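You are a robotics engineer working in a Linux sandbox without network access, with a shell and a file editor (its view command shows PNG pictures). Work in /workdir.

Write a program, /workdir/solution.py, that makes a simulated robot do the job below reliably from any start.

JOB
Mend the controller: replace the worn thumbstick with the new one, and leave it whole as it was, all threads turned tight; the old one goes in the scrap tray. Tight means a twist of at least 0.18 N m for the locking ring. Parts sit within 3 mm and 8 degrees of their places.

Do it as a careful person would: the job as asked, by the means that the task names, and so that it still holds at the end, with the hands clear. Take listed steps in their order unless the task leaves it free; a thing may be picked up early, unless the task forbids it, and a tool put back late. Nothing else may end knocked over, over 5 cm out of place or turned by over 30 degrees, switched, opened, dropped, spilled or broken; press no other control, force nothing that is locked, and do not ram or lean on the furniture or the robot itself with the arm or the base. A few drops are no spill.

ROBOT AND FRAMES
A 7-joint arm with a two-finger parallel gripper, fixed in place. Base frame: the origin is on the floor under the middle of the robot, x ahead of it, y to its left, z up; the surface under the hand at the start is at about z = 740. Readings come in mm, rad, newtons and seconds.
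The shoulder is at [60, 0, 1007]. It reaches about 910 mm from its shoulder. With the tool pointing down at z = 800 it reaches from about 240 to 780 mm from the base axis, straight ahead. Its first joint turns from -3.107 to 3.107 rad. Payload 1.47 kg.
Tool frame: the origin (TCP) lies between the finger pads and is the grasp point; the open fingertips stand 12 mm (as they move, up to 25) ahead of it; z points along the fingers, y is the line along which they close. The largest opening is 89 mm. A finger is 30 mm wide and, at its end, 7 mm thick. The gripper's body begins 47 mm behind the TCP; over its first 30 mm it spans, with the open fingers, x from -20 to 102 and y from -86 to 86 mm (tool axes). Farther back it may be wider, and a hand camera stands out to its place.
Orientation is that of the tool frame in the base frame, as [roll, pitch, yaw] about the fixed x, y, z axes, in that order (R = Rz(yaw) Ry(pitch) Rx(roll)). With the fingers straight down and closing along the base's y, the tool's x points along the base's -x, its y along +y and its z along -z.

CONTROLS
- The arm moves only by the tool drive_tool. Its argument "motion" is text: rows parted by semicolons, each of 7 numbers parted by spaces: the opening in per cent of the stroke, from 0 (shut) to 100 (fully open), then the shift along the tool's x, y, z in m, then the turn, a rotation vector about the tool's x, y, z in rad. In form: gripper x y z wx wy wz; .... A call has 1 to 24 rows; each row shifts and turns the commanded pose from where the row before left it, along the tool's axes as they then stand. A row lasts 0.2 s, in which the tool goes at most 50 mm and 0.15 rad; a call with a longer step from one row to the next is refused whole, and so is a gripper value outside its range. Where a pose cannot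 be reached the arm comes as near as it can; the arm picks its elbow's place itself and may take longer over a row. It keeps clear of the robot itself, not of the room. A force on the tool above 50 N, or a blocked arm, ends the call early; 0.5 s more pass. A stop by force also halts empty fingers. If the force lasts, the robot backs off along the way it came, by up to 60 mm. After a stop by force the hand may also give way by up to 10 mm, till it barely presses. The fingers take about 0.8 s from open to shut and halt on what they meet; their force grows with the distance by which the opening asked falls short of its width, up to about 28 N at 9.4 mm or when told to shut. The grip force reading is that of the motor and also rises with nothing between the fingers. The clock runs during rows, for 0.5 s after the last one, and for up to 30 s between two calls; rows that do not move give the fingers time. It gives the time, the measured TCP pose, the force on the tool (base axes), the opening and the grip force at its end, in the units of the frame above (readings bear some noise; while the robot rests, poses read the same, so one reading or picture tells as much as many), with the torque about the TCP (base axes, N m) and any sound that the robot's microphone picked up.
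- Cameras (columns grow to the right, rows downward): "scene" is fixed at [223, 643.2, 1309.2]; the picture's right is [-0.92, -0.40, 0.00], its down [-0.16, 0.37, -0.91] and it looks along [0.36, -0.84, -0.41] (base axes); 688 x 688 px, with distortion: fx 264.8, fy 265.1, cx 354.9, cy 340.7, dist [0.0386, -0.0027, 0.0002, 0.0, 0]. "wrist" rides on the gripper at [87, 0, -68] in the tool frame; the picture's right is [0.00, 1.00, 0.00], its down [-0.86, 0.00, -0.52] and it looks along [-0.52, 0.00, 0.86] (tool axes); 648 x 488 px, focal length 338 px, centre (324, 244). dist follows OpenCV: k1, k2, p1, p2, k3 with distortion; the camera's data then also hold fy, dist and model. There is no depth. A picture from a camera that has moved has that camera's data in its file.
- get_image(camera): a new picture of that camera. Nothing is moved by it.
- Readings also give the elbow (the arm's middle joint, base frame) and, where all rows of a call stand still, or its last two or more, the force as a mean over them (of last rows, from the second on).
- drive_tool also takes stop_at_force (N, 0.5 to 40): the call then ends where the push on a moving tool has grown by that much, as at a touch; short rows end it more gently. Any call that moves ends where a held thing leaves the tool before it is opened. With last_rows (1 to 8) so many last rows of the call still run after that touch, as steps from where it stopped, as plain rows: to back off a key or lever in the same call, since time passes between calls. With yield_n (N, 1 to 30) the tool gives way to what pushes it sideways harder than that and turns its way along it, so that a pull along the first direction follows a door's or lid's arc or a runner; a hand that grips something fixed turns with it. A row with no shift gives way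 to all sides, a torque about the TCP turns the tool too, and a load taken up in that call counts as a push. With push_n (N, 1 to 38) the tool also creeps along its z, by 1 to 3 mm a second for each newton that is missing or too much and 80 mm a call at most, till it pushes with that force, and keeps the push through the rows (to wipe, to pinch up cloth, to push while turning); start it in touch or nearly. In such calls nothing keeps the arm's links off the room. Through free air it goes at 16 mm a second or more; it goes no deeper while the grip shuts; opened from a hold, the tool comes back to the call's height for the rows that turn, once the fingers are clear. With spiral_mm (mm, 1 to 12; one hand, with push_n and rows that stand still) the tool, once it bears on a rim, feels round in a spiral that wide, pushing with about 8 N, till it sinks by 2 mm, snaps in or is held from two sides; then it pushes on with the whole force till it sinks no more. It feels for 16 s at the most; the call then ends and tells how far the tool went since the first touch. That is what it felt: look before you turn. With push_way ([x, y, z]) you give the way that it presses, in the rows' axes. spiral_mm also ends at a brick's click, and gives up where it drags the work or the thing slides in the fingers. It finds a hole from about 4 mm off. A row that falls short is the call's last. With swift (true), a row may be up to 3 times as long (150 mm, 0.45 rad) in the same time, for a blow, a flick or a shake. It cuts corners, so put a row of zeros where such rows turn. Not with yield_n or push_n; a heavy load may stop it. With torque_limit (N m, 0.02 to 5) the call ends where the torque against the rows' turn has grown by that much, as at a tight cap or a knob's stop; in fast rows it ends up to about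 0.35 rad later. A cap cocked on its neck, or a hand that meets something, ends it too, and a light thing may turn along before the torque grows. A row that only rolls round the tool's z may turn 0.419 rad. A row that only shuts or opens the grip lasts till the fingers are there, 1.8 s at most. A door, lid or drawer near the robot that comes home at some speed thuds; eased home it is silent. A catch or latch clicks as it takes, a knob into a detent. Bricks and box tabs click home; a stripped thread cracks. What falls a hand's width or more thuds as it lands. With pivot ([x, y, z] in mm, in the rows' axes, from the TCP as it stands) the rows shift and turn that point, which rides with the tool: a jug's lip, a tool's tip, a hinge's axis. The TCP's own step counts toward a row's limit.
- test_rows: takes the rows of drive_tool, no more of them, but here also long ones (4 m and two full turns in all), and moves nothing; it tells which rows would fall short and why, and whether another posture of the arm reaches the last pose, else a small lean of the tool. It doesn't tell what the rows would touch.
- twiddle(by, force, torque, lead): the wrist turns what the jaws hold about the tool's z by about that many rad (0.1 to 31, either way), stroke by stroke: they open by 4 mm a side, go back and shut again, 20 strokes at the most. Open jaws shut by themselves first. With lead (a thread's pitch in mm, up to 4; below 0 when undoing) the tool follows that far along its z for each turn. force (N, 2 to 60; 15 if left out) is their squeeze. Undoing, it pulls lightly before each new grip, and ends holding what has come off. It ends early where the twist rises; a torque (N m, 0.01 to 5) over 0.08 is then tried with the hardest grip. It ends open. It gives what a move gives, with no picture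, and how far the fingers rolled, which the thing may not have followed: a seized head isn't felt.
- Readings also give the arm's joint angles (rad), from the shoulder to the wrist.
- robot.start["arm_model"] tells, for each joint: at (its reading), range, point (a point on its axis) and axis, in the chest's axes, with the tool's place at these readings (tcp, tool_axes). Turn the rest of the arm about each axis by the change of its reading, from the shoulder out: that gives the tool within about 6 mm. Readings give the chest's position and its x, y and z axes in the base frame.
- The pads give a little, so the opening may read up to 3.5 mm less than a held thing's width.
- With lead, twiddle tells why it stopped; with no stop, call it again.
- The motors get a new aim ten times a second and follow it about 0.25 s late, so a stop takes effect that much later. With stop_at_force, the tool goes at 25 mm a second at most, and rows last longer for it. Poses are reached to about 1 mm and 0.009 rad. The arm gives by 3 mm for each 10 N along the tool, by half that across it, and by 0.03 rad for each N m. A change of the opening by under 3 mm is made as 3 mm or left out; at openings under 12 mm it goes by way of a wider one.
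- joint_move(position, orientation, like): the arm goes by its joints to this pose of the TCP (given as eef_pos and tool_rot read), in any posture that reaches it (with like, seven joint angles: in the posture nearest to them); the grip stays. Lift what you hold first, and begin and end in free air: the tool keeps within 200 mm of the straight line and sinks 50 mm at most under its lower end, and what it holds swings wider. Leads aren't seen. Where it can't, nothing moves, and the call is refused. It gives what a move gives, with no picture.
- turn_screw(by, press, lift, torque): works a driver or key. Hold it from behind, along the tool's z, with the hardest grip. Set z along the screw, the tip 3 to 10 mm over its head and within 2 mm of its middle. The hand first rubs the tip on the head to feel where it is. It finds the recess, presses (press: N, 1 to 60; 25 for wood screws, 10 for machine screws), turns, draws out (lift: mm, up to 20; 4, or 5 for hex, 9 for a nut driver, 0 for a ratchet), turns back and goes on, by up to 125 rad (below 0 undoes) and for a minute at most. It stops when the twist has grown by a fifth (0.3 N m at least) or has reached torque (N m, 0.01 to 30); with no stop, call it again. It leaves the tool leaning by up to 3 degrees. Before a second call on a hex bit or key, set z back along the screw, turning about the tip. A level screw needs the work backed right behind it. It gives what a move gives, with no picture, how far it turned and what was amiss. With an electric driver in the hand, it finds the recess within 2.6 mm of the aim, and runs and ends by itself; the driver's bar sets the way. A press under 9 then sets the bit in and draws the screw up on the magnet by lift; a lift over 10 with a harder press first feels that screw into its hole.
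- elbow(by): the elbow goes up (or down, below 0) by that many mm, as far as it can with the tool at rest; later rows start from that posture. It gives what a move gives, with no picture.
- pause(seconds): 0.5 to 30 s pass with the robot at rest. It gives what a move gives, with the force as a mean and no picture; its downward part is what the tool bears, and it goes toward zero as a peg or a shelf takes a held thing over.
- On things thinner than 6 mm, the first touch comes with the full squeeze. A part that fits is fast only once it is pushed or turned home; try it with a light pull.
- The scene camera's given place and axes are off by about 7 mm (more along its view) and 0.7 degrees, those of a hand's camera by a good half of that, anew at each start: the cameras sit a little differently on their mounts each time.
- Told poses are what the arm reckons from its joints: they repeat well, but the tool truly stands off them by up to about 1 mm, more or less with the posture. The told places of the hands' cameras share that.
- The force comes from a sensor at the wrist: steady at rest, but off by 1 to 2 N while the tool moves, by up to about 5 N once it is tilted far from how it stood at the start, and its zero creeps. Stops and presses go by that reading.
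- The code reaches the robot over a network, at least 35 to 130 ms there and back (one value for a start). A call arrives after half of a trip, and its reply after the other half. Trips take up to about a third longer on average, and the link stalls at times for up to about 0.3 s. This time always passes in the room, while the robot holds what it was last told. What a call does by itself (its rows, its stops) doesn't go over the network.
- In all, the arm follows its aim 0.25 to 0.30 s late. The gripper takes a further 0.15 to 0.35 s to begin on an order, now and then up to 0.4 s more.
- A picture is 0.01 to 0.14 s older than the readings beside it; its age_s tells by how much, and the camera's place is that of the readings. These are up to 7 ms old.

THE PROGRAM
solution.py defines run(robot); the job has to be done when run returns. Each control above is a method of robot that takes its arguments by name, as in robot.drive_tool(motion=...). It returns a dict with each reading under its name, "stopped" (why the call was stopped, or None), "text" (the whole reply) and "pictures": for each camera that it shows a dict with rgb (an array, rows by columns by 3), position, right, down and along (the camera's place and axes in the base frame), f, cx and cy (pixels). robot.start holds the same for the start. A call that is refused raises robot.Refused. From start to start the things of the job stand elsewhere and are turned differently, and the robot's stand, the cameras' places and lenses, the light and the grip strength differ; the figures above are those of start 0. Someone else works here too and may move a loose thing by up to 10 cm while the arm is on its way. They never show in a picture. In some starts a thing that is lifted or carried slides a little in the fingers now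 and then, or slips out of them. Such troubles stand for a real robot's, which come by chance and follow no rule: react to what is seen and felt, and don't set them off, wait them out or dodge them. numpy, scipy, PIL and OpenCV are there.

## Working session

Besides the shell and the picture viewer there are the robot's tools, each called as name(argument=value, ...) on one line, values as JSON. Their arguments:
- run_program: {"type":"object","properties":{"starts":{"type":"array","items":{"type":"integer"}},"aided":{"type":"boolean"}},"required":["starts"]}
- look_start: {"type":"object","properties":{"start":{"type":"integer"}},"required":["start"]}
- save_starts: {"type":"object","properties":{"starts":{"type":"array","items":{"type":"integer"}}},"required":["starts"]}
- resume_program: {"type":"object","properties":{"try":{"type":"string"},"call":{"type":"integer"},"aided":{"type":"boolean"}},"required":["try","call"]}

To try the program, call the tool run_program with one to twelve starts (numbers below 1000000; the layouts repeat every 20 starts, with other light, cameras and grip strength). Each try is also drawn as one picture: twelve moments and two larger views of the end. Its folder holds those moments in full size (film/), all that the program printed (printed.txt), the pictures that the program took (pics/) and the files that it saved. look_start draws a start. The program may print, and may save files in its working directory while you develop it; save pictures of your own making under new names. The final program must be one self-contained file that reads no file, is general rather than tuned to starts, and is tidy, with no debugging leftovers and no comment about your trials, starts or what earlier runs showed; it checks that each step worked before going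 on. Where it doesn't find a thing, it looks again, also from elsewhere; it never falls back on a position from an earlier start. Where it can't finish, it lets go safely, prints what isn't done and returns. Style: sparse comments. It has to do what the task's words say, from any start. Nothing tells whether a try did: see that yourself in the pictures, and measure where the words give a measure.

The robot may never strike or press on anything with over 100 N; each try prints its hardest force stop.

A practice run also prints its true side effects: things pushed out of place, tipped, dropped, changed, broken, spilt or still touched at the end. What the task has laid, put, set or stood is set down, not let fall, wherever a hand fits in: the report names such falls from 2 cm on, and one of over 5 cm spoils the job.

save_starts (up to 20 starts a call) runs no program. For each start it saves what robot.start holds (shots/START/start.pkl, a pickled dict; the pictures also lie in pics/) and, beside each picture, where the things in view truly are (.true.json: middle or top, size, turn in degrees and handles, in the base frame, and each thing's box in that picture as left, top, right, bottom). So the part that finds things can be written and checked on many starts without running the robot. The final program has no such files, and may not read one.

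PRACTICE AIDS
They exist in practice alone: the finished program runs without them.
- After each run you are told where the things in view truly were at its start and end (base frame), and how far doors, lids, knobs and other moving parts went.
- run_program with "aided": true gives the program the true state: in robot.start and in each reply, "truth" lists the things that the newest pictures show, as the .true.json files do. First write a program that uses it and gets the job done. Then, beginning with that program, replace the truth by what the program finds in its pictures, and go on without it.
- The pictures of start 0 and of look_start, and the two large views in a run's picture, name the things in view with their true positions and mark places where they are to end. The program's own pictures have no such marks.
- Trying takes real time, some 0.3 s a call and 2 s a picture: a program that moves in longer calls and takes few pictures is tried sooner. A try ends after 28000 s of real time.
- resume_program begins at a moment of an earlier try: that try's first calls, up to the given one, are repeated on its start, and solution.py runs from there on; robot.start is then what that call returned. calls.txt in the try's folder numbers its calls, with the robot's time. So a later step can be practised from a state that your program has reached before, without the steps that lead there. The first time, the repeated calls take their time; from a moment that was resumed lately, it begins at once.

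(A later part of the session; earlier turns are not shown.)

```bash
cd /workdir && wc -l src/*.py && cat src/job.py
```

```text
  721 src/job.py
  484 src/vision.py
 1205 total


# ---------------------------------------------------------------- the arm

SHOULDER = np.array([60.0, 0.0])
UPRIGHT_REACH = 708
LEANS = -0.45, 1.22
ASIDE = 1.5     # from the bearing: a hand that leans far must point sideways, or the wrist meets the table


class Stuck(Exception):
    pass


class Dropped(Exception):
    pass


def wrap(angle, period=2 * np.pi):
    return (angle + period / 2) % period - period / 2 if period else 0.0


def bearing(point):
    return np.arctan2(point[1] - SHOULDER[1], point[0] - SHOULDER[0])


def reach_of(T):
    return np.linalg.norm(T[:2, 3] - SHOULDER)


def hand(position, heading, lean=0.0):
    """A tool pose with the fingers down and the camera on the heading's side, raised by the lean."""
    return pose(position, heading * Z) @ pose(turn=np.pi * X) @ pose(turn=lean * Y)


def heading_of(tool):
    """Counted so that going from one heading to another never winds the wrist past its stop."""
    ahead = bearing(tool[:3, 3])
    return ahead + wrap(np.arctan2(tool[0, 1], -tool[1, 1]) - ahead)


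def turn_between(A, B):
    return Rotation.from_matrix(A[:3, :3].T @ B[:3, :3]).as_rotvec()


def distance(A, B):
    return np.linalg.norm(A[:3, 3] - B[:3, 3])


class Arm:
    def __init__(self, robot):
        self.robot, self.opening, self.holding = robot, 100.0, False
        self.read(robot.start)
        self.aim, self.idle_force, self.idle_twist = self.tool, 0.0, 0.0

    def read(self, reply):
        self.tool = pose(reply['eef_pos'], Rotation.from_euler('xyz', reply['tool_rot']).as_rotvec())
        self.width, self.twist = reply['gripper_width'], reply['ft_torque'][2]
        self.force = np.array(reply.get('mean force', reply['ft_force']))
        self.wrist_over = abs(reply['joint angles'][4]) > 1.6

    def drive(self, rows, **options):
        motion = '; '.join(' '.join(f'{v:.4f}' for v in (self.opening, *row)) for row in rows)
        reply = self.robot.drive_tool(motion=motion, **options)
        self.read(reply)
        if reply['stopped']:
            self.aim = self.tool
        if self.holding and (self.width < 8 or 'left the tool' in (reply['stopped'] or '')):
            self.holding = False
            raise Dropped
        if reply['stopped'] and not options:
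            raise Stuck('the arm was stopped on its way')
        return bool(reply['stopped'])

    def go(self, goal, step=30.0, turn=0.135, rest=0, **options):
        """Moves in a straight line; tells whether one of the given stops ended the move."""
        start, rows = self.aim, []
        swing = heading_of(goal) - heading_of(start)
        lean = turn_between(pose(turn=swing * Z) @ start, goal)
        count = int(max(distance(start, goal) / step, (abs(swing) + np.linalg.norm(lean)) / turn)) + 1
        for share in np.arange(1, count + 1) / count:
            T = pose(turn=share * swing * Z) @ start @ pose(turn=share * lean)
            T[:3, 3] = start[:3, 3] + share * (goal[:3, 3] - start[:3, 3])
            row = np.round([*apply(inv(self.aim), T[:3, 3]) / 1000, *turn_between(self.aim, T)], 4)
            self.aim = self.aim @ pose(1000 * row[:3], row[3:])
            rows.append(row)
        rows += [np.zeros(6)] * rest
        stopped = any(self.drive(rows[i:i + 24], **options) for i in range(0, len(rows), 24))
        if distance(self.tool, self.aim) > 5:
            self.aim = self.tool
        return stopped

    def creep(self, goal, force=3.0, step=1.5):
        """Goes on from where the tool truly is, which takes out the joints' play; tells whether it touched."""
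        self.aim, before = self.tool, self.force
        return self.go(goal, step=step, stop_at_force=force) or self.force[2] - before[2] > force

    def tare(self):
        self.read(self.robot.pause(seconds=0.5))
        self.idle_force, self.idle_twist = self.force[2], self.twist

    def load(self):
        """The weight that the hand has taken up since it was tared."""
        self.read(self.robot.pause(seconds=0.5))
        return self.idle_force - self.force[2]

    def set_width(self, width):
        self.opening = min(100.0, width / 0.888)

    def grip(self, width):
        self.set_width(width)
        self.holding = False
        self.drive([np.zeros(6)])

    def unfold(self, goal):
        ahead = bearing(goal[:3, 3])
        try:
            self.read(self.robot.joint_move(
                position=goal[:3, 3].tolist(), orientation=Rotation.from_matrix(goal[:3, :3]).as_euler('xyz').tolist(),
                like=[float(ahead), 0.3, 0.0, 1.5, 0.0, 1.2, float(ahead - heading_of(goal))]))
            self.aim = goal if distance(self.tool, goal) < 3 else self.tool
        except self.robot.Refused:
            self.go(goal)


# ---------------------------------------------------------------- the job

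BOARD_HEIGHT = 30.0
PITCH = 2.0
STROKE = np.radians([-50, 70])
TIGHT = 0.33    # N m
BACK = pose([0, 0, -50])


class Job:
    def __init__(self, robot):
        self.robot, self.arm = robot, Arm(robot)
        self.ring, self.plate, self.new, self.worn, self.whole = make_parts()
        self.stack = [self.worn, self.plate, self.ring]
        self.table, self.heading = 740.0, np.pi / 2
        self.mount, self.grey = np.eye(4), None
        self.seat = self.tray = self.held = self.in_hand = None
        self.bare = np.zeros(FLOOR_PLAN.shape[:2], bool)

    # ------------------------------------------------------------ looking

    def look(self):
        picture = self.robot.get_image(camera='wrist')['pictures']['wrist']
        if self.grey is None:
            self.grey = np.median(picture['rgb'][:300, 100:-100].reshape(-1, 3), 0).astype(np.float32)
        return View(picture, self.arm.tool, self.arm.width, self.grey, self.mount)

    def travel(self, goal):
        """Goes to a pose by way of a height at which hand and load clear everything."""
        def raised(T):
            return moved(T, Z * max(0.0, self.table + 112 - T[2, 3]))

        def upright(T):
            return raised(hand(T[:3, 3], heading_of(T)) if tilt_of(T) < 140 else T)

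        def follow(*poses):
            for T in poses:
                if distance(T, arm.aim) > 0.5 or np.linalg.norm(turn_between(T, arm.aim)) > 0.01:
                    arm.go(T)

        arm = self.arm
        follow(raised(arm.aim), upright(arm.aim))
        if arm.wrist_over:
            arm.go(self.lookout(bearing(arm.aim[:3, 3]), 430))
            arm.unfold(arm.aim)
        follow(upright(goal), raised(goal), goal)

    def lookout(self, angle, radius=540):
        position = SHOULDER + radius * np.array([np.cos(angle), np.sin(angle)])
        return hand([*position, self.table + 290], angle + np.radians(85))

    def tour(self, first=None):
        """Pictures of the whole table from high up, beginning near the given point."""
        angles = np.radians([48, 36, 22, 6, -10, -26, -42, 62])
        if first is not None:
            angles = sorted(angles, key=lambda a: abs(a - bearing(first) - 0.1))
        for radius in (540, 430):
            for angle in angles:
                self.travel(self.lookout(angle, radius))
                yield self.look()

    def survey(self):
        self.arm.unfold(self.lookout(np.radians(48)))
        levels = {self.whole: self.table + BOARD_HEIGHT, self.new: self.table + TRAY_FLOOR}
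        sightings = {part: [] for part in levels}
        for count, view in enumerate(self.tour(), 1):
            self.bare |= bare_table(view, self.table)
            for part, level in levels.items():
                if part.pose is None:
                    part.pose = seen_before(find(part, view, level), sightings[part])
            if self.tray is None:
                self.tray = find_tray(view, self.table)
            missing = [part.name for part in levels if part.pose is None] + ['scrap tray'] * (self.tray is None)
            if count >= 4 and not missing:
                break
        else:
            raise Stuck('could not find the ' + ' or the '.join(missing))
        self.seat = self.whole.pose
        aside = bearing(self.seat[:3, 3]) + np.radians(80)
        self.heading = aside + wrap(yaw_of(self.seat) - aside, np.pi / 2)

    def touch_table(self):
        self.arm.set_width(0)
        tool = hand(self.free_spot() + Z * tip_ahead(0), self.heading)
        self.travel(moved(tool, 22 * Z))
        if not self.arm.creep(moved(tool, -14 * Z), 2.5):
            raise Stuck('did not feel the table')
        self.table = self.arm.tool[2, 3] - tip_ahead(0)

    def calibrate(self):
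        """Finds how the camera truly sits, by looking at the controller from several sides."""
        self.arm.set_width(89)
        level, sightings = self.table + BOARD_HEIGHT, []
        for swing, height in ((0, 115), (STROKE[0], 85), (STROKE[1], 85), (0, 80)):
            self.travel(hand([*self.seat[:2, 3], level + height], self.heading + swing))
            view = self.look()
            found = find(self.whole, view, self.seat[2, 3], self.seat[:3, 3], 60)
            if found:
                self.seat = found[0][1]
                sightings.append((view, self.seat))
        if len(sightings) < 3:
            raise Stuck('could not see the controller from close by')
        self.mount, seat, error = calibrate(self.whole.shape, sightings, level)
        self.set_seat(seat)
        if error > 0.8:
            raise Stuck('the views of the controller do not agree')

    def set_seat(self, seat):
        self.seat = seat
        for part in self.stack:
            part.pose = seat @ pose(part.place)

    def see_controller(self, view):
        """Updates the controller's pose, as it has some play in its cradle."""
        quality, T = best_fit(assembly(self.stack), [self.seat], view, grid(X, Y, 4, 1),
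                              [2, 2, 0.1, 0.001, 0.001, 0.03])
        if quality > 0.35:
            self.set_seat(pose([*T[:2, 3], self.seat[2, 3]], yaw_of(T) * Z))
        return quality > 0.35

    def see(self, part, view):
        """Updates the part's pose if it shows about where it was."""
        if part in self.stack:
            return self.see_controller(view)
        view.screens += [(assembly(self.stack), self.seat), self.tray]
        fits = [best_fit(part.shape, [part.pose], view, grid(X, Y, 13.5, 1.5), [4, 4, 3, 0.02, 0.02, 0.1])]
        x, y, z = apply(part.pose, part.middle)
        if fits[0][0] < 0.9 and z < self.table + 30:
            fits.append(fit_resting(part, view, [x, y, self.table + 1]))
        quality, T = max(fits, key=lambda f: f[0])
        if quality > AGREE and colouring(part, T, view) > AGREE:
            part.pose = T
            return True
        return False

    def search_views(self, point):
        """Pictures from all round the point, then of the whole table."""
        self.arm.set_width(89)
        for swing in (0, 1.1, -0.9):
            self.travel(hand([*within(point[:2], 620), self.table + 190], self.heading + swing) @ pose(40 * X))
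            yield self.look()
        yield from self.tour(point)

    def hunt(self, part):
        """Finds a part that is not where it was; two views have to agree on it, less closely as the search goes on."""
        sightings, quality, best = [], 0.0, None
        for count, view in enumerate(self.search_views(part.pose[:3, 3])):
            if part in self.stack:
                if self.see_controller(view):
                    return
                continue
            view.screens += [(assembly(self.stack), self.seat), self.tray]
            for q, T in (confirm(part, T, earlier, view) for earlier, T in sightings):
                on_neck = distance(T, self.seat) < 30 and tilt_of(T) > 60 and part is self.plate
                if q > quality and 280 < reach_of(T) < 830 and not on_neck:
                    quality, best = q, T
            if quality > max(0.58, 0.78 - 0.04 * count):
                part.pose = best
                return
            sightings += [(view, T) for level in (1, 17, 33) for _, T in find(
                part, view, self.table + level, view.tool[:3, 3], 250, (fit_resting, fit_propped))]
        raise Stuck(f'could not find the {part.name}')

    def see_in_hand(self, view):
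        """Updates the pose of the held part in the hand."""
        part, spread, before = self.held, [3, 3, 3, 0.05, 0.05, 0.05], view.tool @ self.in_hand
        x, _, z = view.tool[:3, :3].T
        quality, T = best_fit(part.shape, [before], view, grid(x, z, 2, 1), spread)
        if quality < 0.75:
            waist = apply(self.in_hand, part.waist * Z)
            swung = [view.tool @ pose(waist, a * Y) @ moved(self.in_hand, -waist) for a in np.linspace(-0.9, 0.9, 13)]
            rival, U = best_fit(part.shape, swung, view, grid(x, z, 18, 1.5), spread, 5)
            if rival > max(0.65, quality + 0.15) and colouring(part, U, view) > AGREE:
                quality, T = rival, U
        if quality > AGREE:
            self.in_hand = inv(view.tool) @ keep_depth(T, before, view, Z * part.height / 2)
        view.screens.append((part.shape, view.tool @ self.in_hand))
        return quality > AGREE

    def see_tray(self):
        """A picture from over the scrap tray, which is sought anew if it has been moved."""
        for _ in range(3):
            place = self.tray[1][:3, 3]
            self.travel(hand([*within(place[:2], 690), self.table + 155], self.heading) @ pose(-25 * X))
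            view = self.look()
            close = find_tray(view, self.table)
            tray = close or next(filter(None, (find_tray(v, self.table) for v in self.tour(place))), None)
            self.tray = tray or self.tray
            if close:
                return view
        raise Stuck('could not find the scrap tray')

    def free_spot(self, leaning=False):
        """Bare table near the controller, on the robot's side of it; a leaning hand needs a lane of it."""
        free = self.bare.copy()
        for part in (self.ring, self.plate, self.new, self.worn):
            if part.pose is not None and part is not self.held:
                free &= np.linalg.norm(FLOOR_PLAN - part.pose[:2, 3], axis=-1) > part.size / 2
        free &= np.linalg.norm(FLOOR_PLAN - self.tray[1][:2, 3], axis=-1) > 65
        room = CELL * cv2.distanceTransform(free.astype(np.uint8), cv2.DIST_L2, 5)
        if leaning:
            heading = bearing(FLOOR_PLAN.T).T + ASIDE
            way = np.dstack([np.sin(heading), np.cos(heading)])
            cells = (FLOOR_PLAN - FLOOR_PLAN[0, 0])[..., ::-1]
            room = np.min([cv2.remap(room, np.float32((cells + along * way) / CELL), None, cv2.INTER_NEAREST)
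                           for along in (-200, -140, -70, 0, 70)], 0)
        reach = np.linalg.norm(FLOOR_PLAN - SHOULDER, axis=-1)
        cost = np.linalg.norm(FLOOR_PLAN - self.seat[:2, 3], axis=-1) + 10 * np.maximum(0, 70 + 25 * leaning - room)
        cost[(reach < 340) | (reach > min(600, reach_of(self.seat) - 50)) | (room < 45)] = np.inf
< truncated lines 339-386 >
....pose) < 20:
                self.stack.append(part)
                return self.unscrew(0)
            if distance(part.pose, before) > 15:
                misses = 0
                continue
            tool, width = self.approach(part, misses)
            if self.reach_down(tool) < 6 + (misses > 1) * part.bite / 2 and self.close_on(part, width):
                if part in self.stack:
                    self.stack.remove(part)
                return
            misses += 1
            self.arm.go(self.arm.aim @ BACK)
        raise Stuck(f'could not take the {part.name}')

    def reach_down(self, tool):
        """Tells by how much the open fingers fell short."""
        self.arm.go(tool @ pose(-32 * Z))
        if any(self.arm.creep(tool @ pose(-gap * Z), 4, 2.5) for gap in (10, 0)):
            self.arm.go(self.arm.aim @ pose(-Z))
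        return distance(self.arm.tool, tool)

    def close_on(self, part, width):
        arm, before, view = self.arm, part.pose, self.look()
        if self.see(part, view) and distance(part.pose, before) > 6:
            return False
        part.pose = settle(part.pose, view, [self.table, self.table + TRAY_FLOOR * (part is self.new)])
        arm.grip(0)
        if not -3 < arm.width - width < 7:
            arm.grip(width + 8)
            return False
        self.hold(part)
        return True

    def hold(self, part):
        self.held, self.in_hand, self.arm.holding = part, inv(self.arm.tool) @ part.pose, True
        self.in_hand[1, 3] -= apply(self.in_hand, part.middle)[1]

    def release(self):
        part, arm = self.held, self.arm
        part.pose, self.held = arm.tool @ self.in_hand, None
        arm.grip(arm.width + 14)
        arm.go(arm.aim @ BACK, step=15)

    def tool_for(self, target):
        """The tool pose that brings the held part to the target, as near the usual heading as it allows."""
        tool = target @ inv(self.in_hand)
        off = wrap(heading_of(tool) - self.heading)
        return target @ pose(turn=Z * (wrap(off, self.held.period) - off)) @ inv(self.in_hand)

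    def grip_error(self):
        """Where the held part's waist is from where the fingers should have it."""
        part = self.held
        return apply(self.in_hand, part.waist * Z) + Z * (part.bite - tip_ahead(part.width))

    def upturned(self):
        return self.in_hand[2, 2] > 0.6 and not self.held.side_grips

    def lean_to_stand(self):
        """The hand's lean that brings the held part nearest to upright; none if this grip cannot stand it up."""
        x, y, z = self.in_hand[:3, 2]
        lean = np.arctan2(x, -z)
        if not -0.6 < lean < (0.6 if self.held is self.worn else 2.2) or abs(y) > 0.5 or abs(self.grip_error()[0]) > 15:
            return 0.0
        return np.clip(lean, *LEANS)

    def needs_lane(self):
        return self.upturned() or self.lean_to_stand() > 0.7

    def stance(self, point):
        """The tool pose that rests the held part on the point."""
        part, ahead, lean = self.held, bearing(point), self.lean_to_stand()
        if self.needs_lane():
            heading = ahead + ASIDE
        elif abs(lean) > 0.2:
            heading = np.clip(heading_of(self.arm.aim), ahead - 0.7, ahead + 0.7)
        else:
            heading = heading_of(self.tool_for(pose(point, yaw_of(self.seat) * Z)))
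            heading = np.clip(self.heading + np.clip(wrap(heading - self.heading), -0.9, 1.1), ahead, ahead + 2.8)
        tool = hand((0, 0, 0), heading, lean)
        body = apply(tool @ self.in_hand, wire(part.shape, X, 3.0)[0])
        return moved(tool, point - np.array([*body.mean(0)[:2], body[:, 2].min()]))

    def set_down(self, point):
        arm = self.arm
        self.travel(moved(self.stance(point), 35 * Z))
        if self.held is not self.worn:
            self.see_in_hand(self.look())
        tool = self.stance(point)
        arm.go(moved(tool, 22 * Z))
        if not arm.creep(moved(tool, -13 * Z)):
            raise Stuck(f'felt no support under the {self.held.name}')
        self.release()

    def turn_over(self, part):
        """Takes an upturned part with a hand that leans back, stands it on its rim and trips it."""
        arm, heading = self.arm, heading_of(self.arm.aim)
        point = np.append(apply(part.pose, part.middle)[:2], self.table)
        low, high = (hand(point + height * Z, heading, lean) @ pose([2, 0, 4 - tip_ahead(arm.width - 14)])
                     for lean, height in zip(LEANS, (10, 18)))
        arm.go(low @ BACK)
        if self.reach_down(low) < 6:
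            arm.grip(0)
            self.hold(part)
            self.travel(moved(high, 35 * Z))
            arm.creep(high)
            arm.go(moved(arm.aim, -18 * hand(point, heading)[:3, 0] - 8 * Z), step=2)
            self.release()

    def park(self, part):
        upturned = self.upturned()
        self.set_down(self.free_spot(self.needs_lane()))
        if upturned and self.see(part, self.look()):
            self.turn_over(part)
        return self.see(part, self.look()) and part.pose[2, 3] < self.table + 14 and tilt_of(part.pose) < 30

    def scrap(self, part):
        self.see_tray()
        self.set_down(self.tray[1][:3, 3])
        return self.is_scrapped()

    def is_scrapped(self):
        self.arm.set_width(89)
        view, ((floor,), T) = self.see_tray(), self.tray
        return any(np.all(abs(apply(inv(T), np.r_[p, 0])[:2]) + 6 < floor[3][2:])
                   for p in spots(self.worn, view, T[2, 3]))

    def well_held(self):
        (x, _, z), tool = self.grip_error(), self.tool_for(self.target(self.held))
        return abs(x) < 7 and z > -3.5 and tilt_of(tool) > 172 and -1.0 < heading_of(tool) - self.heading < 1.2

    def target(self, part):
        """Where the part comes to rest when put on; the ring rests on the start of its thread."""
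        return self.seat @ pose(part.place) @ pose(Z * 2 * PITCH * (part is self.ring))

    def insert(self, part):
        """Puts the held part on the controller, or on the table if it has to be taken afresh."""
        if self.well_held() and self.see_both():
            self.travel(self.hover())
            for doubt in (1.0, 1.5, 2.0):
                if not (self.see_in_hand(self.look()) and self.well_held()):
                    break
                if self.feel_in(doubt):
                    self.release()
                    return self.is_seated(part, self.target(part))
                self.arm.go(self.hover(), step=10)
        self.park(part)
        return False

    def see_both(self):
        """Looks at the controller past the held part; tells whether that part is still well held."""
        for back, swing in ((35, 0), (50, -0.5), (50, 0.6)):
            self.travel(hand([*self.seat[:2, 3], self.table + 114], self.heading + swing) @ pose(-back * X))
            view = self.look()
            seen = self.see_in_hand(view)
            if self.see_controller(view) and seen:
                return self.well_held()
        return False

    def hover(self):
        return moved(self.tool_for(self.target(self.held)), Z * (self.held.entry + 9))

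    def feel_in(self, doubt):
        """Lowers the held part; where it catches, lifts it a little and tries the likeliest spot left."""
        arm, part = self.arm, self.held
        tool, offsets = self.tool_for(self.target(part)), grid(X, Y, 4, 0.25)
        chance, gaps = np.exp(-0.5 * np.sum(offsets ** 2, 1) / doubt ** 2), (part.entry + 3, part.entry / 2 + 3)
        for _ in range(5):
            for gap in (*gaps, -3):
                if arm.creep(moved(tool, offsets[chance.argmax()] + Z * gap), step=1.0):
                    break
            miss = arm.tool[:3, 3] - tool[:3, 3]
            if miss[2] < 1.5:
                return True
            chance *= 1 - 0.85 * np.exp(-np.sum((offsets - miss)[:, :2] ** 2, 1) / 1.6)
            gaps = miss[2] + 3.5, miss[2] + 1.5
        return False

    def is_seated(self, part, target):
        view = self.look()
        view.screens.append((assembly([p for p in self.stack if p is not part]), self.seat))
        guess = target @ pose(turn=Z * wrap(yaw_of(part.pose) - yaw_of(target), part.period))
        quality, T = best_fit(part.shape, [moved(guess, Z * z) for z in (0, 3, 6)], view, grid(X, Y, 4, 1),
                              [2, 2, 3, 0.03, 0.03, 0.05])
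        if quality < AGREE:
            return False
        part.pose, off = T, inv(target) @ T
        if np.hypot(*off[:2, 3]) > 4.5 or abs(off[2, 3]) > 2 or tilt_of(off) > 5:
            return False
        if part not in self.stack:
            self.stack.append(part)
        return True

    def handle(self, part, deliver):
        """Takes the part and delivers it, anew if it slips out or does not end up right."""
        for _ in range(9):
            try:
                if self.held is not part:
                    self.pick(part)
                if deliver(part):
                    return
            except Dropped:
                part.pose, self.held = pose([*self.arm.tool[:2, 3], self.table]), None
                self.hunt(part)
        raise Stuck(f'could not put the {part.name} in its place')

    def take_out(self):
        """If the worn thumbstick goes astray once it is out, mending goes on and it is sought again at the end."""
        try:
            self.handle(self.worn, self.scrap)
        except Stuck:
            if self.worn in self.stack or self.held:
                raise

    def clear_up(self):
        if not self.is_scrapped():
            self.handle(self.worn, self.scrap)

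    # ------------------------------------------------------------ the thread

    def take_ring(self, swing):
        """Shuts the fingers on the ring where it sits, just clear of the controller's handle."""
        arm = self.arm
        tool = hand([*self.seat[:2, 3], self.seat[2, 3] + 6.6 + tip_ahead(self.ring.width)], self.heading + swing)
        if distance(arm.aim, tool) > 10:
            arm.set_width(self.ring.width + 14)
            self.travel(moved(tool, 30 * Z))
            if any(arm.creep(moved(tool, Z * gap), 5, 2.5) for gap in (10, 0)):
                raise Stuck('could not reach the locking ring')
            arm.aim = arm.tool
        else:
            arm.grip(self.ring.width + 12)
            arm.go(tool)
        arm.tare()
        arm.grip(0)
        if abs(arm.width - self.ring.width) > 3:
            raise Stuck('the fingers missed the locking ring')
        return tool

    def turn_ring(self, inward, torque=0.15):
        """Turns the ring by one stroke; tells whether it resisted with the given torque."""
        begin, end = STROKE[::-1] if inward else STROKE
        advance = PITCH * (begin - end) / (2 * np.pi) + 0.4 * inward
        tool = self.take_ring(begin) @ pose(Z * advance, Z * (begin - end))
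        return self.arm.go(tool, turn=0.09, torque_limit=torque)

    def comes_off(self):
        """Lifts the ring, and lowers it again if the weight tells that the controller follows."""
        arm, tool = self.arm, self.arm.aim
        self.ring.pose = self.target(self.ring)
        self.hold(self.ring)
        for lift in (5, 20):
            arm.go(moved(tool, lift * Z), step=1.5)
            if arm.load() > 0.7:
                arm.go(tool, step=1.5)
                self.held = None
                return False
        self.stack.remove(self.ring)
        return True

    def unscrew(self, least_strokes):
        """Ends holding the ring. One that has only just caught its thread has to go in before it comes out."""
        for count in range(1, 16):
            if self.turn_ring(False, 1.0 if count == 1 and least_strokes else 0.15):
                self.turn_ring(True)
                self.turn_ring(False, 1.0)
            if count >= least_strokes and self.comes_off():
                return
        raise Stuck('the locking ring does not come off')

    def screw_on(self):
        return any(self.turn_ring(True) for _ in range(12))

    def tighten(self):
        """Turns in small steps until the ring resists with enough twist."""
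        arm, tool, twists = self.arm, self.take_ring(0.5), []
        while len(twists) < 45 and max(twists, default=0) < TIGHT:
            arm.go(tool @ pose(turn=Z * 0.02 * (len(twists) + 1)), rest=2)
            twists.append(arm.twist - arm.idle_twist)
        return max(twists) > 0.75 * TIGHT

    def lock(self):
        for _ in range(3):
            self.handle(self.ring, self.insert)
            tight = self.screw_on() and self.tighten()
            self.arm.grip(self.ring.width + 14)
            self.arm.go(self.arm.aim @ BACK, step=15)
            if self.is_seated(self.ring, self.seat @ pose(self.ring.place)) and tight:
                return
            self.handle(self.ring, self.park)
        raise Stuck('the locking ring does not turn tight')

    # ------------------------------------------------------------ all of it

    def steps(self):
        return [('find everything', self.survey),
                ('feel the table', self.touch_table),
                ('measure the controller', self.calibrate),
                ('unscrew the locking ring', lambda: self.handle(self.ring, self.park)),
                ('take off the face plate', lambda: self.handle(self.plate, self.park)),
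                ('take out the worn thumbstick', self.take_out),
                ('fit the new thumbstick', lambda: self.handle(self.new, self.insert)),
                ('put the face plate back', lambda: self.handle(self.plate, self.insert)),
                ('screw the locking ring tight', self.lock),
                ('leave the worn thumbstick in the scrap tray', self.clear_up)]

    def withdraw(self):
        """Sets down whatever is held and takes the hand clear."""
        if self.held is not None:
            with suppress(Stuck, Dropped, self.robot.Refused):
                tool = hand(self.free_spot(), self.heading)
                self.travel(moved(tool, 75 * Z))
                self.arm.creep(tool, step=3)
        with suppress(Stuck, self.robot.Refused):
            self.arm.grip(self.arm.width + 14)
            self.travel(self.lookout(bearing(self.arm.tool[:3, 3]), 450))


def seen_before(found, sightings):
    """The pose that two views agree on, if any; printed pictures of parts shift between views."""
    agreed = [(q + r, T) for q, T in found for r, U in sightings if np.hypot(*(T - U)[:2, 3]) < 14]
    sightings += found
    return max(agreed, key=lambda f: f[0], default=(0, None))[1]


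def within(point, radius):
    return SHOULDER + (point - SHOULDER) * min(1.0, radius / np.linalg.norm(point - SHOULDER))


def run(robot):
    job = Job(robot)
    steps = job.steps()
    try:
        while steps:
            steps[0][1]()
            steps.pop(0)
        print('The controller is mended.')
    except Exception as trouble:
        print(f'Stopped: {trouble}. Not done: ' + '; '.join(name for name, _ in steps) + '.')
    job.withdraw()
```

```bash
cd /workdir && sed -n 336,392p src/job.py; cat dev/hooks.py; cat dev/ed.py; cat dev/sum.sh; cat dev/build.sh
```

```text
            raise Stuck('found no free place on the table')
        return np.append(FLOOR_PLAN.reshape(-1, 2)[cost.argmin()], self.table)

    # ------------------------------------------------------------ taking and putting

    def grips(self, part):
        """Tool poses that could take the part as it lies, each with the width between the pads, the best first."""
        T, ahead = part.pose, bearing(part.pose[:3, 3])
        lying, far = 12 < tilt_of(T) < 168, reach_of(T @ pose(Z * part.waist)) > UPRIGHT_REACH
        heading = np.arctan2(T[1, 2], T[0, 2])
        if far and not lying:
            heading = ahead
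        elif 168 <= tilt_of(T) < 177.5:
            heading = self.heading + wrap(heading - self.heading, np.pi)
        elif not lying:
            heading = self.heading + np.clip(wrap(yaw_of(T) - yaw_of(self.seat), part.period), -0.9, 1.1)
        ways = [(part.waist, swing, 0, part.width) for swing in np.radians([0, 90, -45, 45])]
        for height, swing, slide, width in part.side_grips if part.side_grips and tilt_of(T) > 50 else ways:
            off = np.clip(wrap(heading + swing - ahead, np.pi if far else 2 * np.pi), -2.9, 2.9)
            if far and abs(off) > 0.8:
                continue
            # Leaning adds reach, and keeps the camera off whatever stands behind the controller.
            lean = 0.52 * (far or (lying and abs(off) < 0.8 and reach_of(T) > reach_of(self.seat) + 10))
            bite = min(part.bite, 5 if lean else 6 if lying else 10)
            tips = hand(apply(T, Z * height), ahead + off, lean) @ pose([slide, 0, bite])
            lift = max(0.0, self.table + 1.5 + 12 * np.sin(lean) - tips[2, 3])
            yield moved(tips, lift * (Z + tips[:3, 2] * [2, 2, 0])) @ pose(-Z * tip_ahead(width)), width

    def approach(self, part, misses):
        """Goes over the part. After misses, other grips are tried, with the fingers less wide."""
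        choices = list(self.grips(part))
        tool, width = choices[max(0, misses - 1) % len(choices)]
        self.arm.set_width(width + (8 if misses else 16))
        if distance(tool @ BACK, self.arm.tool) > 15 or np.linalg.norm(turn_between(tool, self.arm.tool)) > 0.2:
            self.travel(tool @ BACK)
        return tool, width

    def pick(self, part):
        if part is self.ring and part in self.stack:
            return self.unscrew(7)
        misses = 0
        for _ in range(14):
            before = part.pose
            self.approach(part, misses)
            if not self.see(part, self.look()):
                self.hunt(part)
            if part is self.ring and distance(part.pose, self.target(part)) < 7 and tilt_of(part.pose) < 20:
                self.stack.append(part)
                return self.unscrew(0)
            if distance(part.pose, before) > 15:
                misses = 0
                continue
            tool, width = self.approach(part, misses)
            if self.reach_down(tool) < 6 + (misses > 1) * part.bite / 2 and self.close_on(part, width):
                if part in self.stack:
                    self.stack.remove(part)
                return


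# ==== dev instrumentation
import builtins as _b, json as _json, traceback as _tb, time as _time
np.set_printoptions(precision=2, suppress=True, linewidth=200)
_f = open('log.txt', 'w'); _T = {}; _N = [0]; _meta = []; _job = [None]
def _log(*a): _b.print(*a, file=_f, flush=True)
class _Proxy:
    def __init__(s, r): s._r = r; s.start = r.start; s.Refused = r.Refused
    def __getattr__(s, n):
        def call(**k):
            r = getattr(s._r, n)(**k); _N[0] += 1
            for t in r.get('truth') or []:
                if 'centre' in t: _T[t['name']] = t
            if n == 'get_image':
                j = _job[0]
                _meta.append(dict(call=_N[0], tool=j.arm.tool.tolist(), w=j.arm.width, mount=j.mount.tolist(), table=j.table, seat=None if j.seat is None else j.seat.tolist(), stack=[p.name for p in j.stack],
                                  held=j.held and j.held.name, in_hand=None if j.in_hand is None else j.in_hand.tolist(), poses={p.name: p.pose.tolist() for p in (j.ring, j.plate, j.new, j.worn) if p.pose is not None}, tray=j.tray and [j.tray[0], j.tray[1].tolist()], truth=r.get('truth')))
                _json.dump(_meta, open('meta.json', 'w')); _log('   #%d pic' % _N[0], len(_meta) - 1)
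            else:
                a = _job[0].arm
                extra = [l[:160] for l in r['text'].split('\n') if l.split(':')[0] not in ('time','eef_pos','tool_rot','ft_force','ft_torque','gripper_width','grasp_force','joint angles','elbow','chest position','chest axes',"joints allow a turn about the tool's z of", 'mean force') and not l.startswith('truth') and l != r['stopped']]
                _log('   #%d' % _N[0], 't%.0f' % r['time'], r['eef_pos'], r['tool_rot'], 'e', np.round(r['eef_pos'] - a.aim[:3, 3], 1), 'F', r.get('mean force', r['ft_force']), 'T', r['ft_torque'], 'w', r['gripper_width'], 'q', np.round(r['joint angles'], 1), *[f'{x}={v}' for x, v in k.items() if x not in ('motion', 'like', 'position', 'orientation')],
                     ('STOP ' + r['stopped'][:70].replace('the force on the tool changed by as much as was ask', 'touch')) if r['stopped'] else '', *['>> ' + e for e in extra])
            return r
        return call
def _err(name, T, period=None):
    t = _T.get(name)
    if t is None or T is None: return ''
    h = {'locking ring': 6.2, 'face plate': 9}.get(name, 14.6)
    return 'ERR %s yaw %.1f tilt %.1f/%s' % (np.round(apply(T, h * Z) - t['centre'], 1), np.degrees(wrap(yaw_of(T) - np.radians(t['yaw'] + 90), np.pi / 2)) if 'ring' not in name else 0, tilt_of(T), t['tilt'])
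_Q = []
_bf = best_fit
def best_fit(*a, **k):
    r = _bf(*a, **k); _Q.append(round(float(r[0]), 2)); return r
def _d(T): return None if T is None else '%s y%.1f t%.1f' % (np.round(T[:3, 3], 1), np.degrees(yaw_of(T)), tilt_of(T))
def _wrapm(name, after=None):
    f = getattr(Job, name)
    def g(s, *a, **k):
        p = [x.name for x in a if isinstance(x, Part)]
        if after is None: _log(name.upper(), *p)
        del _Q[:]
        try: r = f(s, *a, **k)
        except BaseException as e:
            _log('!!', name, *p, type(e).__name__, e); raise
        if after: _log(' ', name, *p, r if isinstance(r, (bool, np.bool_)) else '', _Q[:8], after(s, *a))
        elif r is not None: _log(' =', name, r)
        return r
    setattr(Job, name, g)
for _n in 'pick park scrap insert feel_in unscrew screw_on tighten turn_over withdraw'.split(): _wrapm(_n)
_wrapm('survey', lambda s: (_d(s.seat), _d(s.new.pose), s.tray[1][:2, 3], np.degrees(s.heading)))
_wrapm('touch_table', lambda s: s.table)
_wrapm('calibrate', lambda s: (_d(s.seat), s.mount[:3, 3], _err('face plate', s.seat @ pose(s.plate.place))))
_wrapm('see_controller', lambda s, v: (_d(s.seat), _T.get('controller body', {}).get('centre'), _T.get('controller body', {}).get('yaw')))
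_wrapm('see', lambda s, p, v: (_d(p.pose), _err(p.name, p.pose)))
_wrapm('see_in_hand', lambda s, v: (np.round(apply(s.in_hand, s.held.waist * Z) + [0, 0, s.held.bite - tip_ahead(s.held.width)], 1), np.round(np.degrees(s.in_hand[:2, 2]), 1), _err(s.held.name, v.tool @ s.in_hand)))
_wrapm('hunt'); _wrapm('hunt', lambda s, p: (_d(p.pose), _err(p.name, p.pose)))
_C = []
_cf = confirm
def confirm(*a):
    r = _cf(*a)
    if r[0] > 0.3: _log('   confirm %.2f' % r[0], _d(r[1]), _err(a[0].name, r[1]))
    return r
_wrapm('reach_down', lambda s, t: round(distance(s.arm.tool, t), 1))
_wrapm('is_seated', lambda s, p, t: (_d(inv(t) @ p.pose), _err(p.name, p.pose)))
_wrapm('hold', lambda s, p: (np.round(apply(s.in_hand, p.waist * Z) + [0, 0, p.bite - tip_ahead(p.width)], 1), _err(p.name, s.arm.tool @ s.in_hand)))
_wrapm('comes_off', lambda s: (round(s.arm.idle_force, 2), round(s.arm.idle_force - s.arm.force[2], 2)))
_wrapm('is_scrapped', lambda s: s.tray[1][:2, 3])
_init = Job.__init__
def _newinit(s, r): _job[0] = s; _init(s, r)
Job.__init__ = _newinit
_run = run
def run(robot):
    t = _time.process_time()
    try: _run(_Proxy(robot))
    except Exception: _log(_tb.format_exc()); _b.print('EXC', _tb.format_exc()[-300:])
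    _log('cpu %.0f' % (_time.process_time() - t))
class F:
    def __init__(s,p): s.p='/workdir/'+p; s.t=open(s.p).read()
    def rep(s,a,b):
        assert s.t.count(a)==1,(s.t.count(a),a); s.t=s.t.replace(a,b); s.save()
    def between(s,a,b,new):
        i=s.t.index(a); k=s.t.index(b,i); s.t=s.t[:i]+new+s.t[k:]; s.save()
    def save(s): open(s.p,'w').write(s.t)
v=F('src/vision.py'); j=F('src/job.py'); h=F('dev/hooks.py')
#!/bin/bash
# sum.sh PREFIX : short summary of the logs of a batch
for d in /workdir/runs/$1_start*; do
  echo "== $(basename $d) $(grep -o 't[0-9]* ' $d/log.txt | tail -1) pics $(grep -c ' pic ' $d/log.txt) picks $(grep -c '^PICK' $d/log.txt) feel $(grep -c ^FEEL $d/log.txt) touches $(sed -n "/^FEEL/,/= feel/p" $d/log.txt | grep -c STOP) hunts $(grep -c '^HUNT' $d/log.txt) | $(tail -n 3 $d/printed.txt | cut -c1-150 | tr '\n' ' ')"
  grep -nE '^!!|False|Traceback|Error|>>' $d/log.txt | grep -v 'see_in_hand False' | cut -c1-170 | head -${2:-6}
done
#!/bin/bash
# build.sh [extra dev files...] ; "final" = no hooks
cd /workdir
if [ "$1" = final ]; then cat src/vision.py src/job.py > solution.py; else cat src/vision.py src/job.py dev/hooks.py "$@" > solution.py; fi
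python3 -m py_compile solution.py && wc -l solution.py
```

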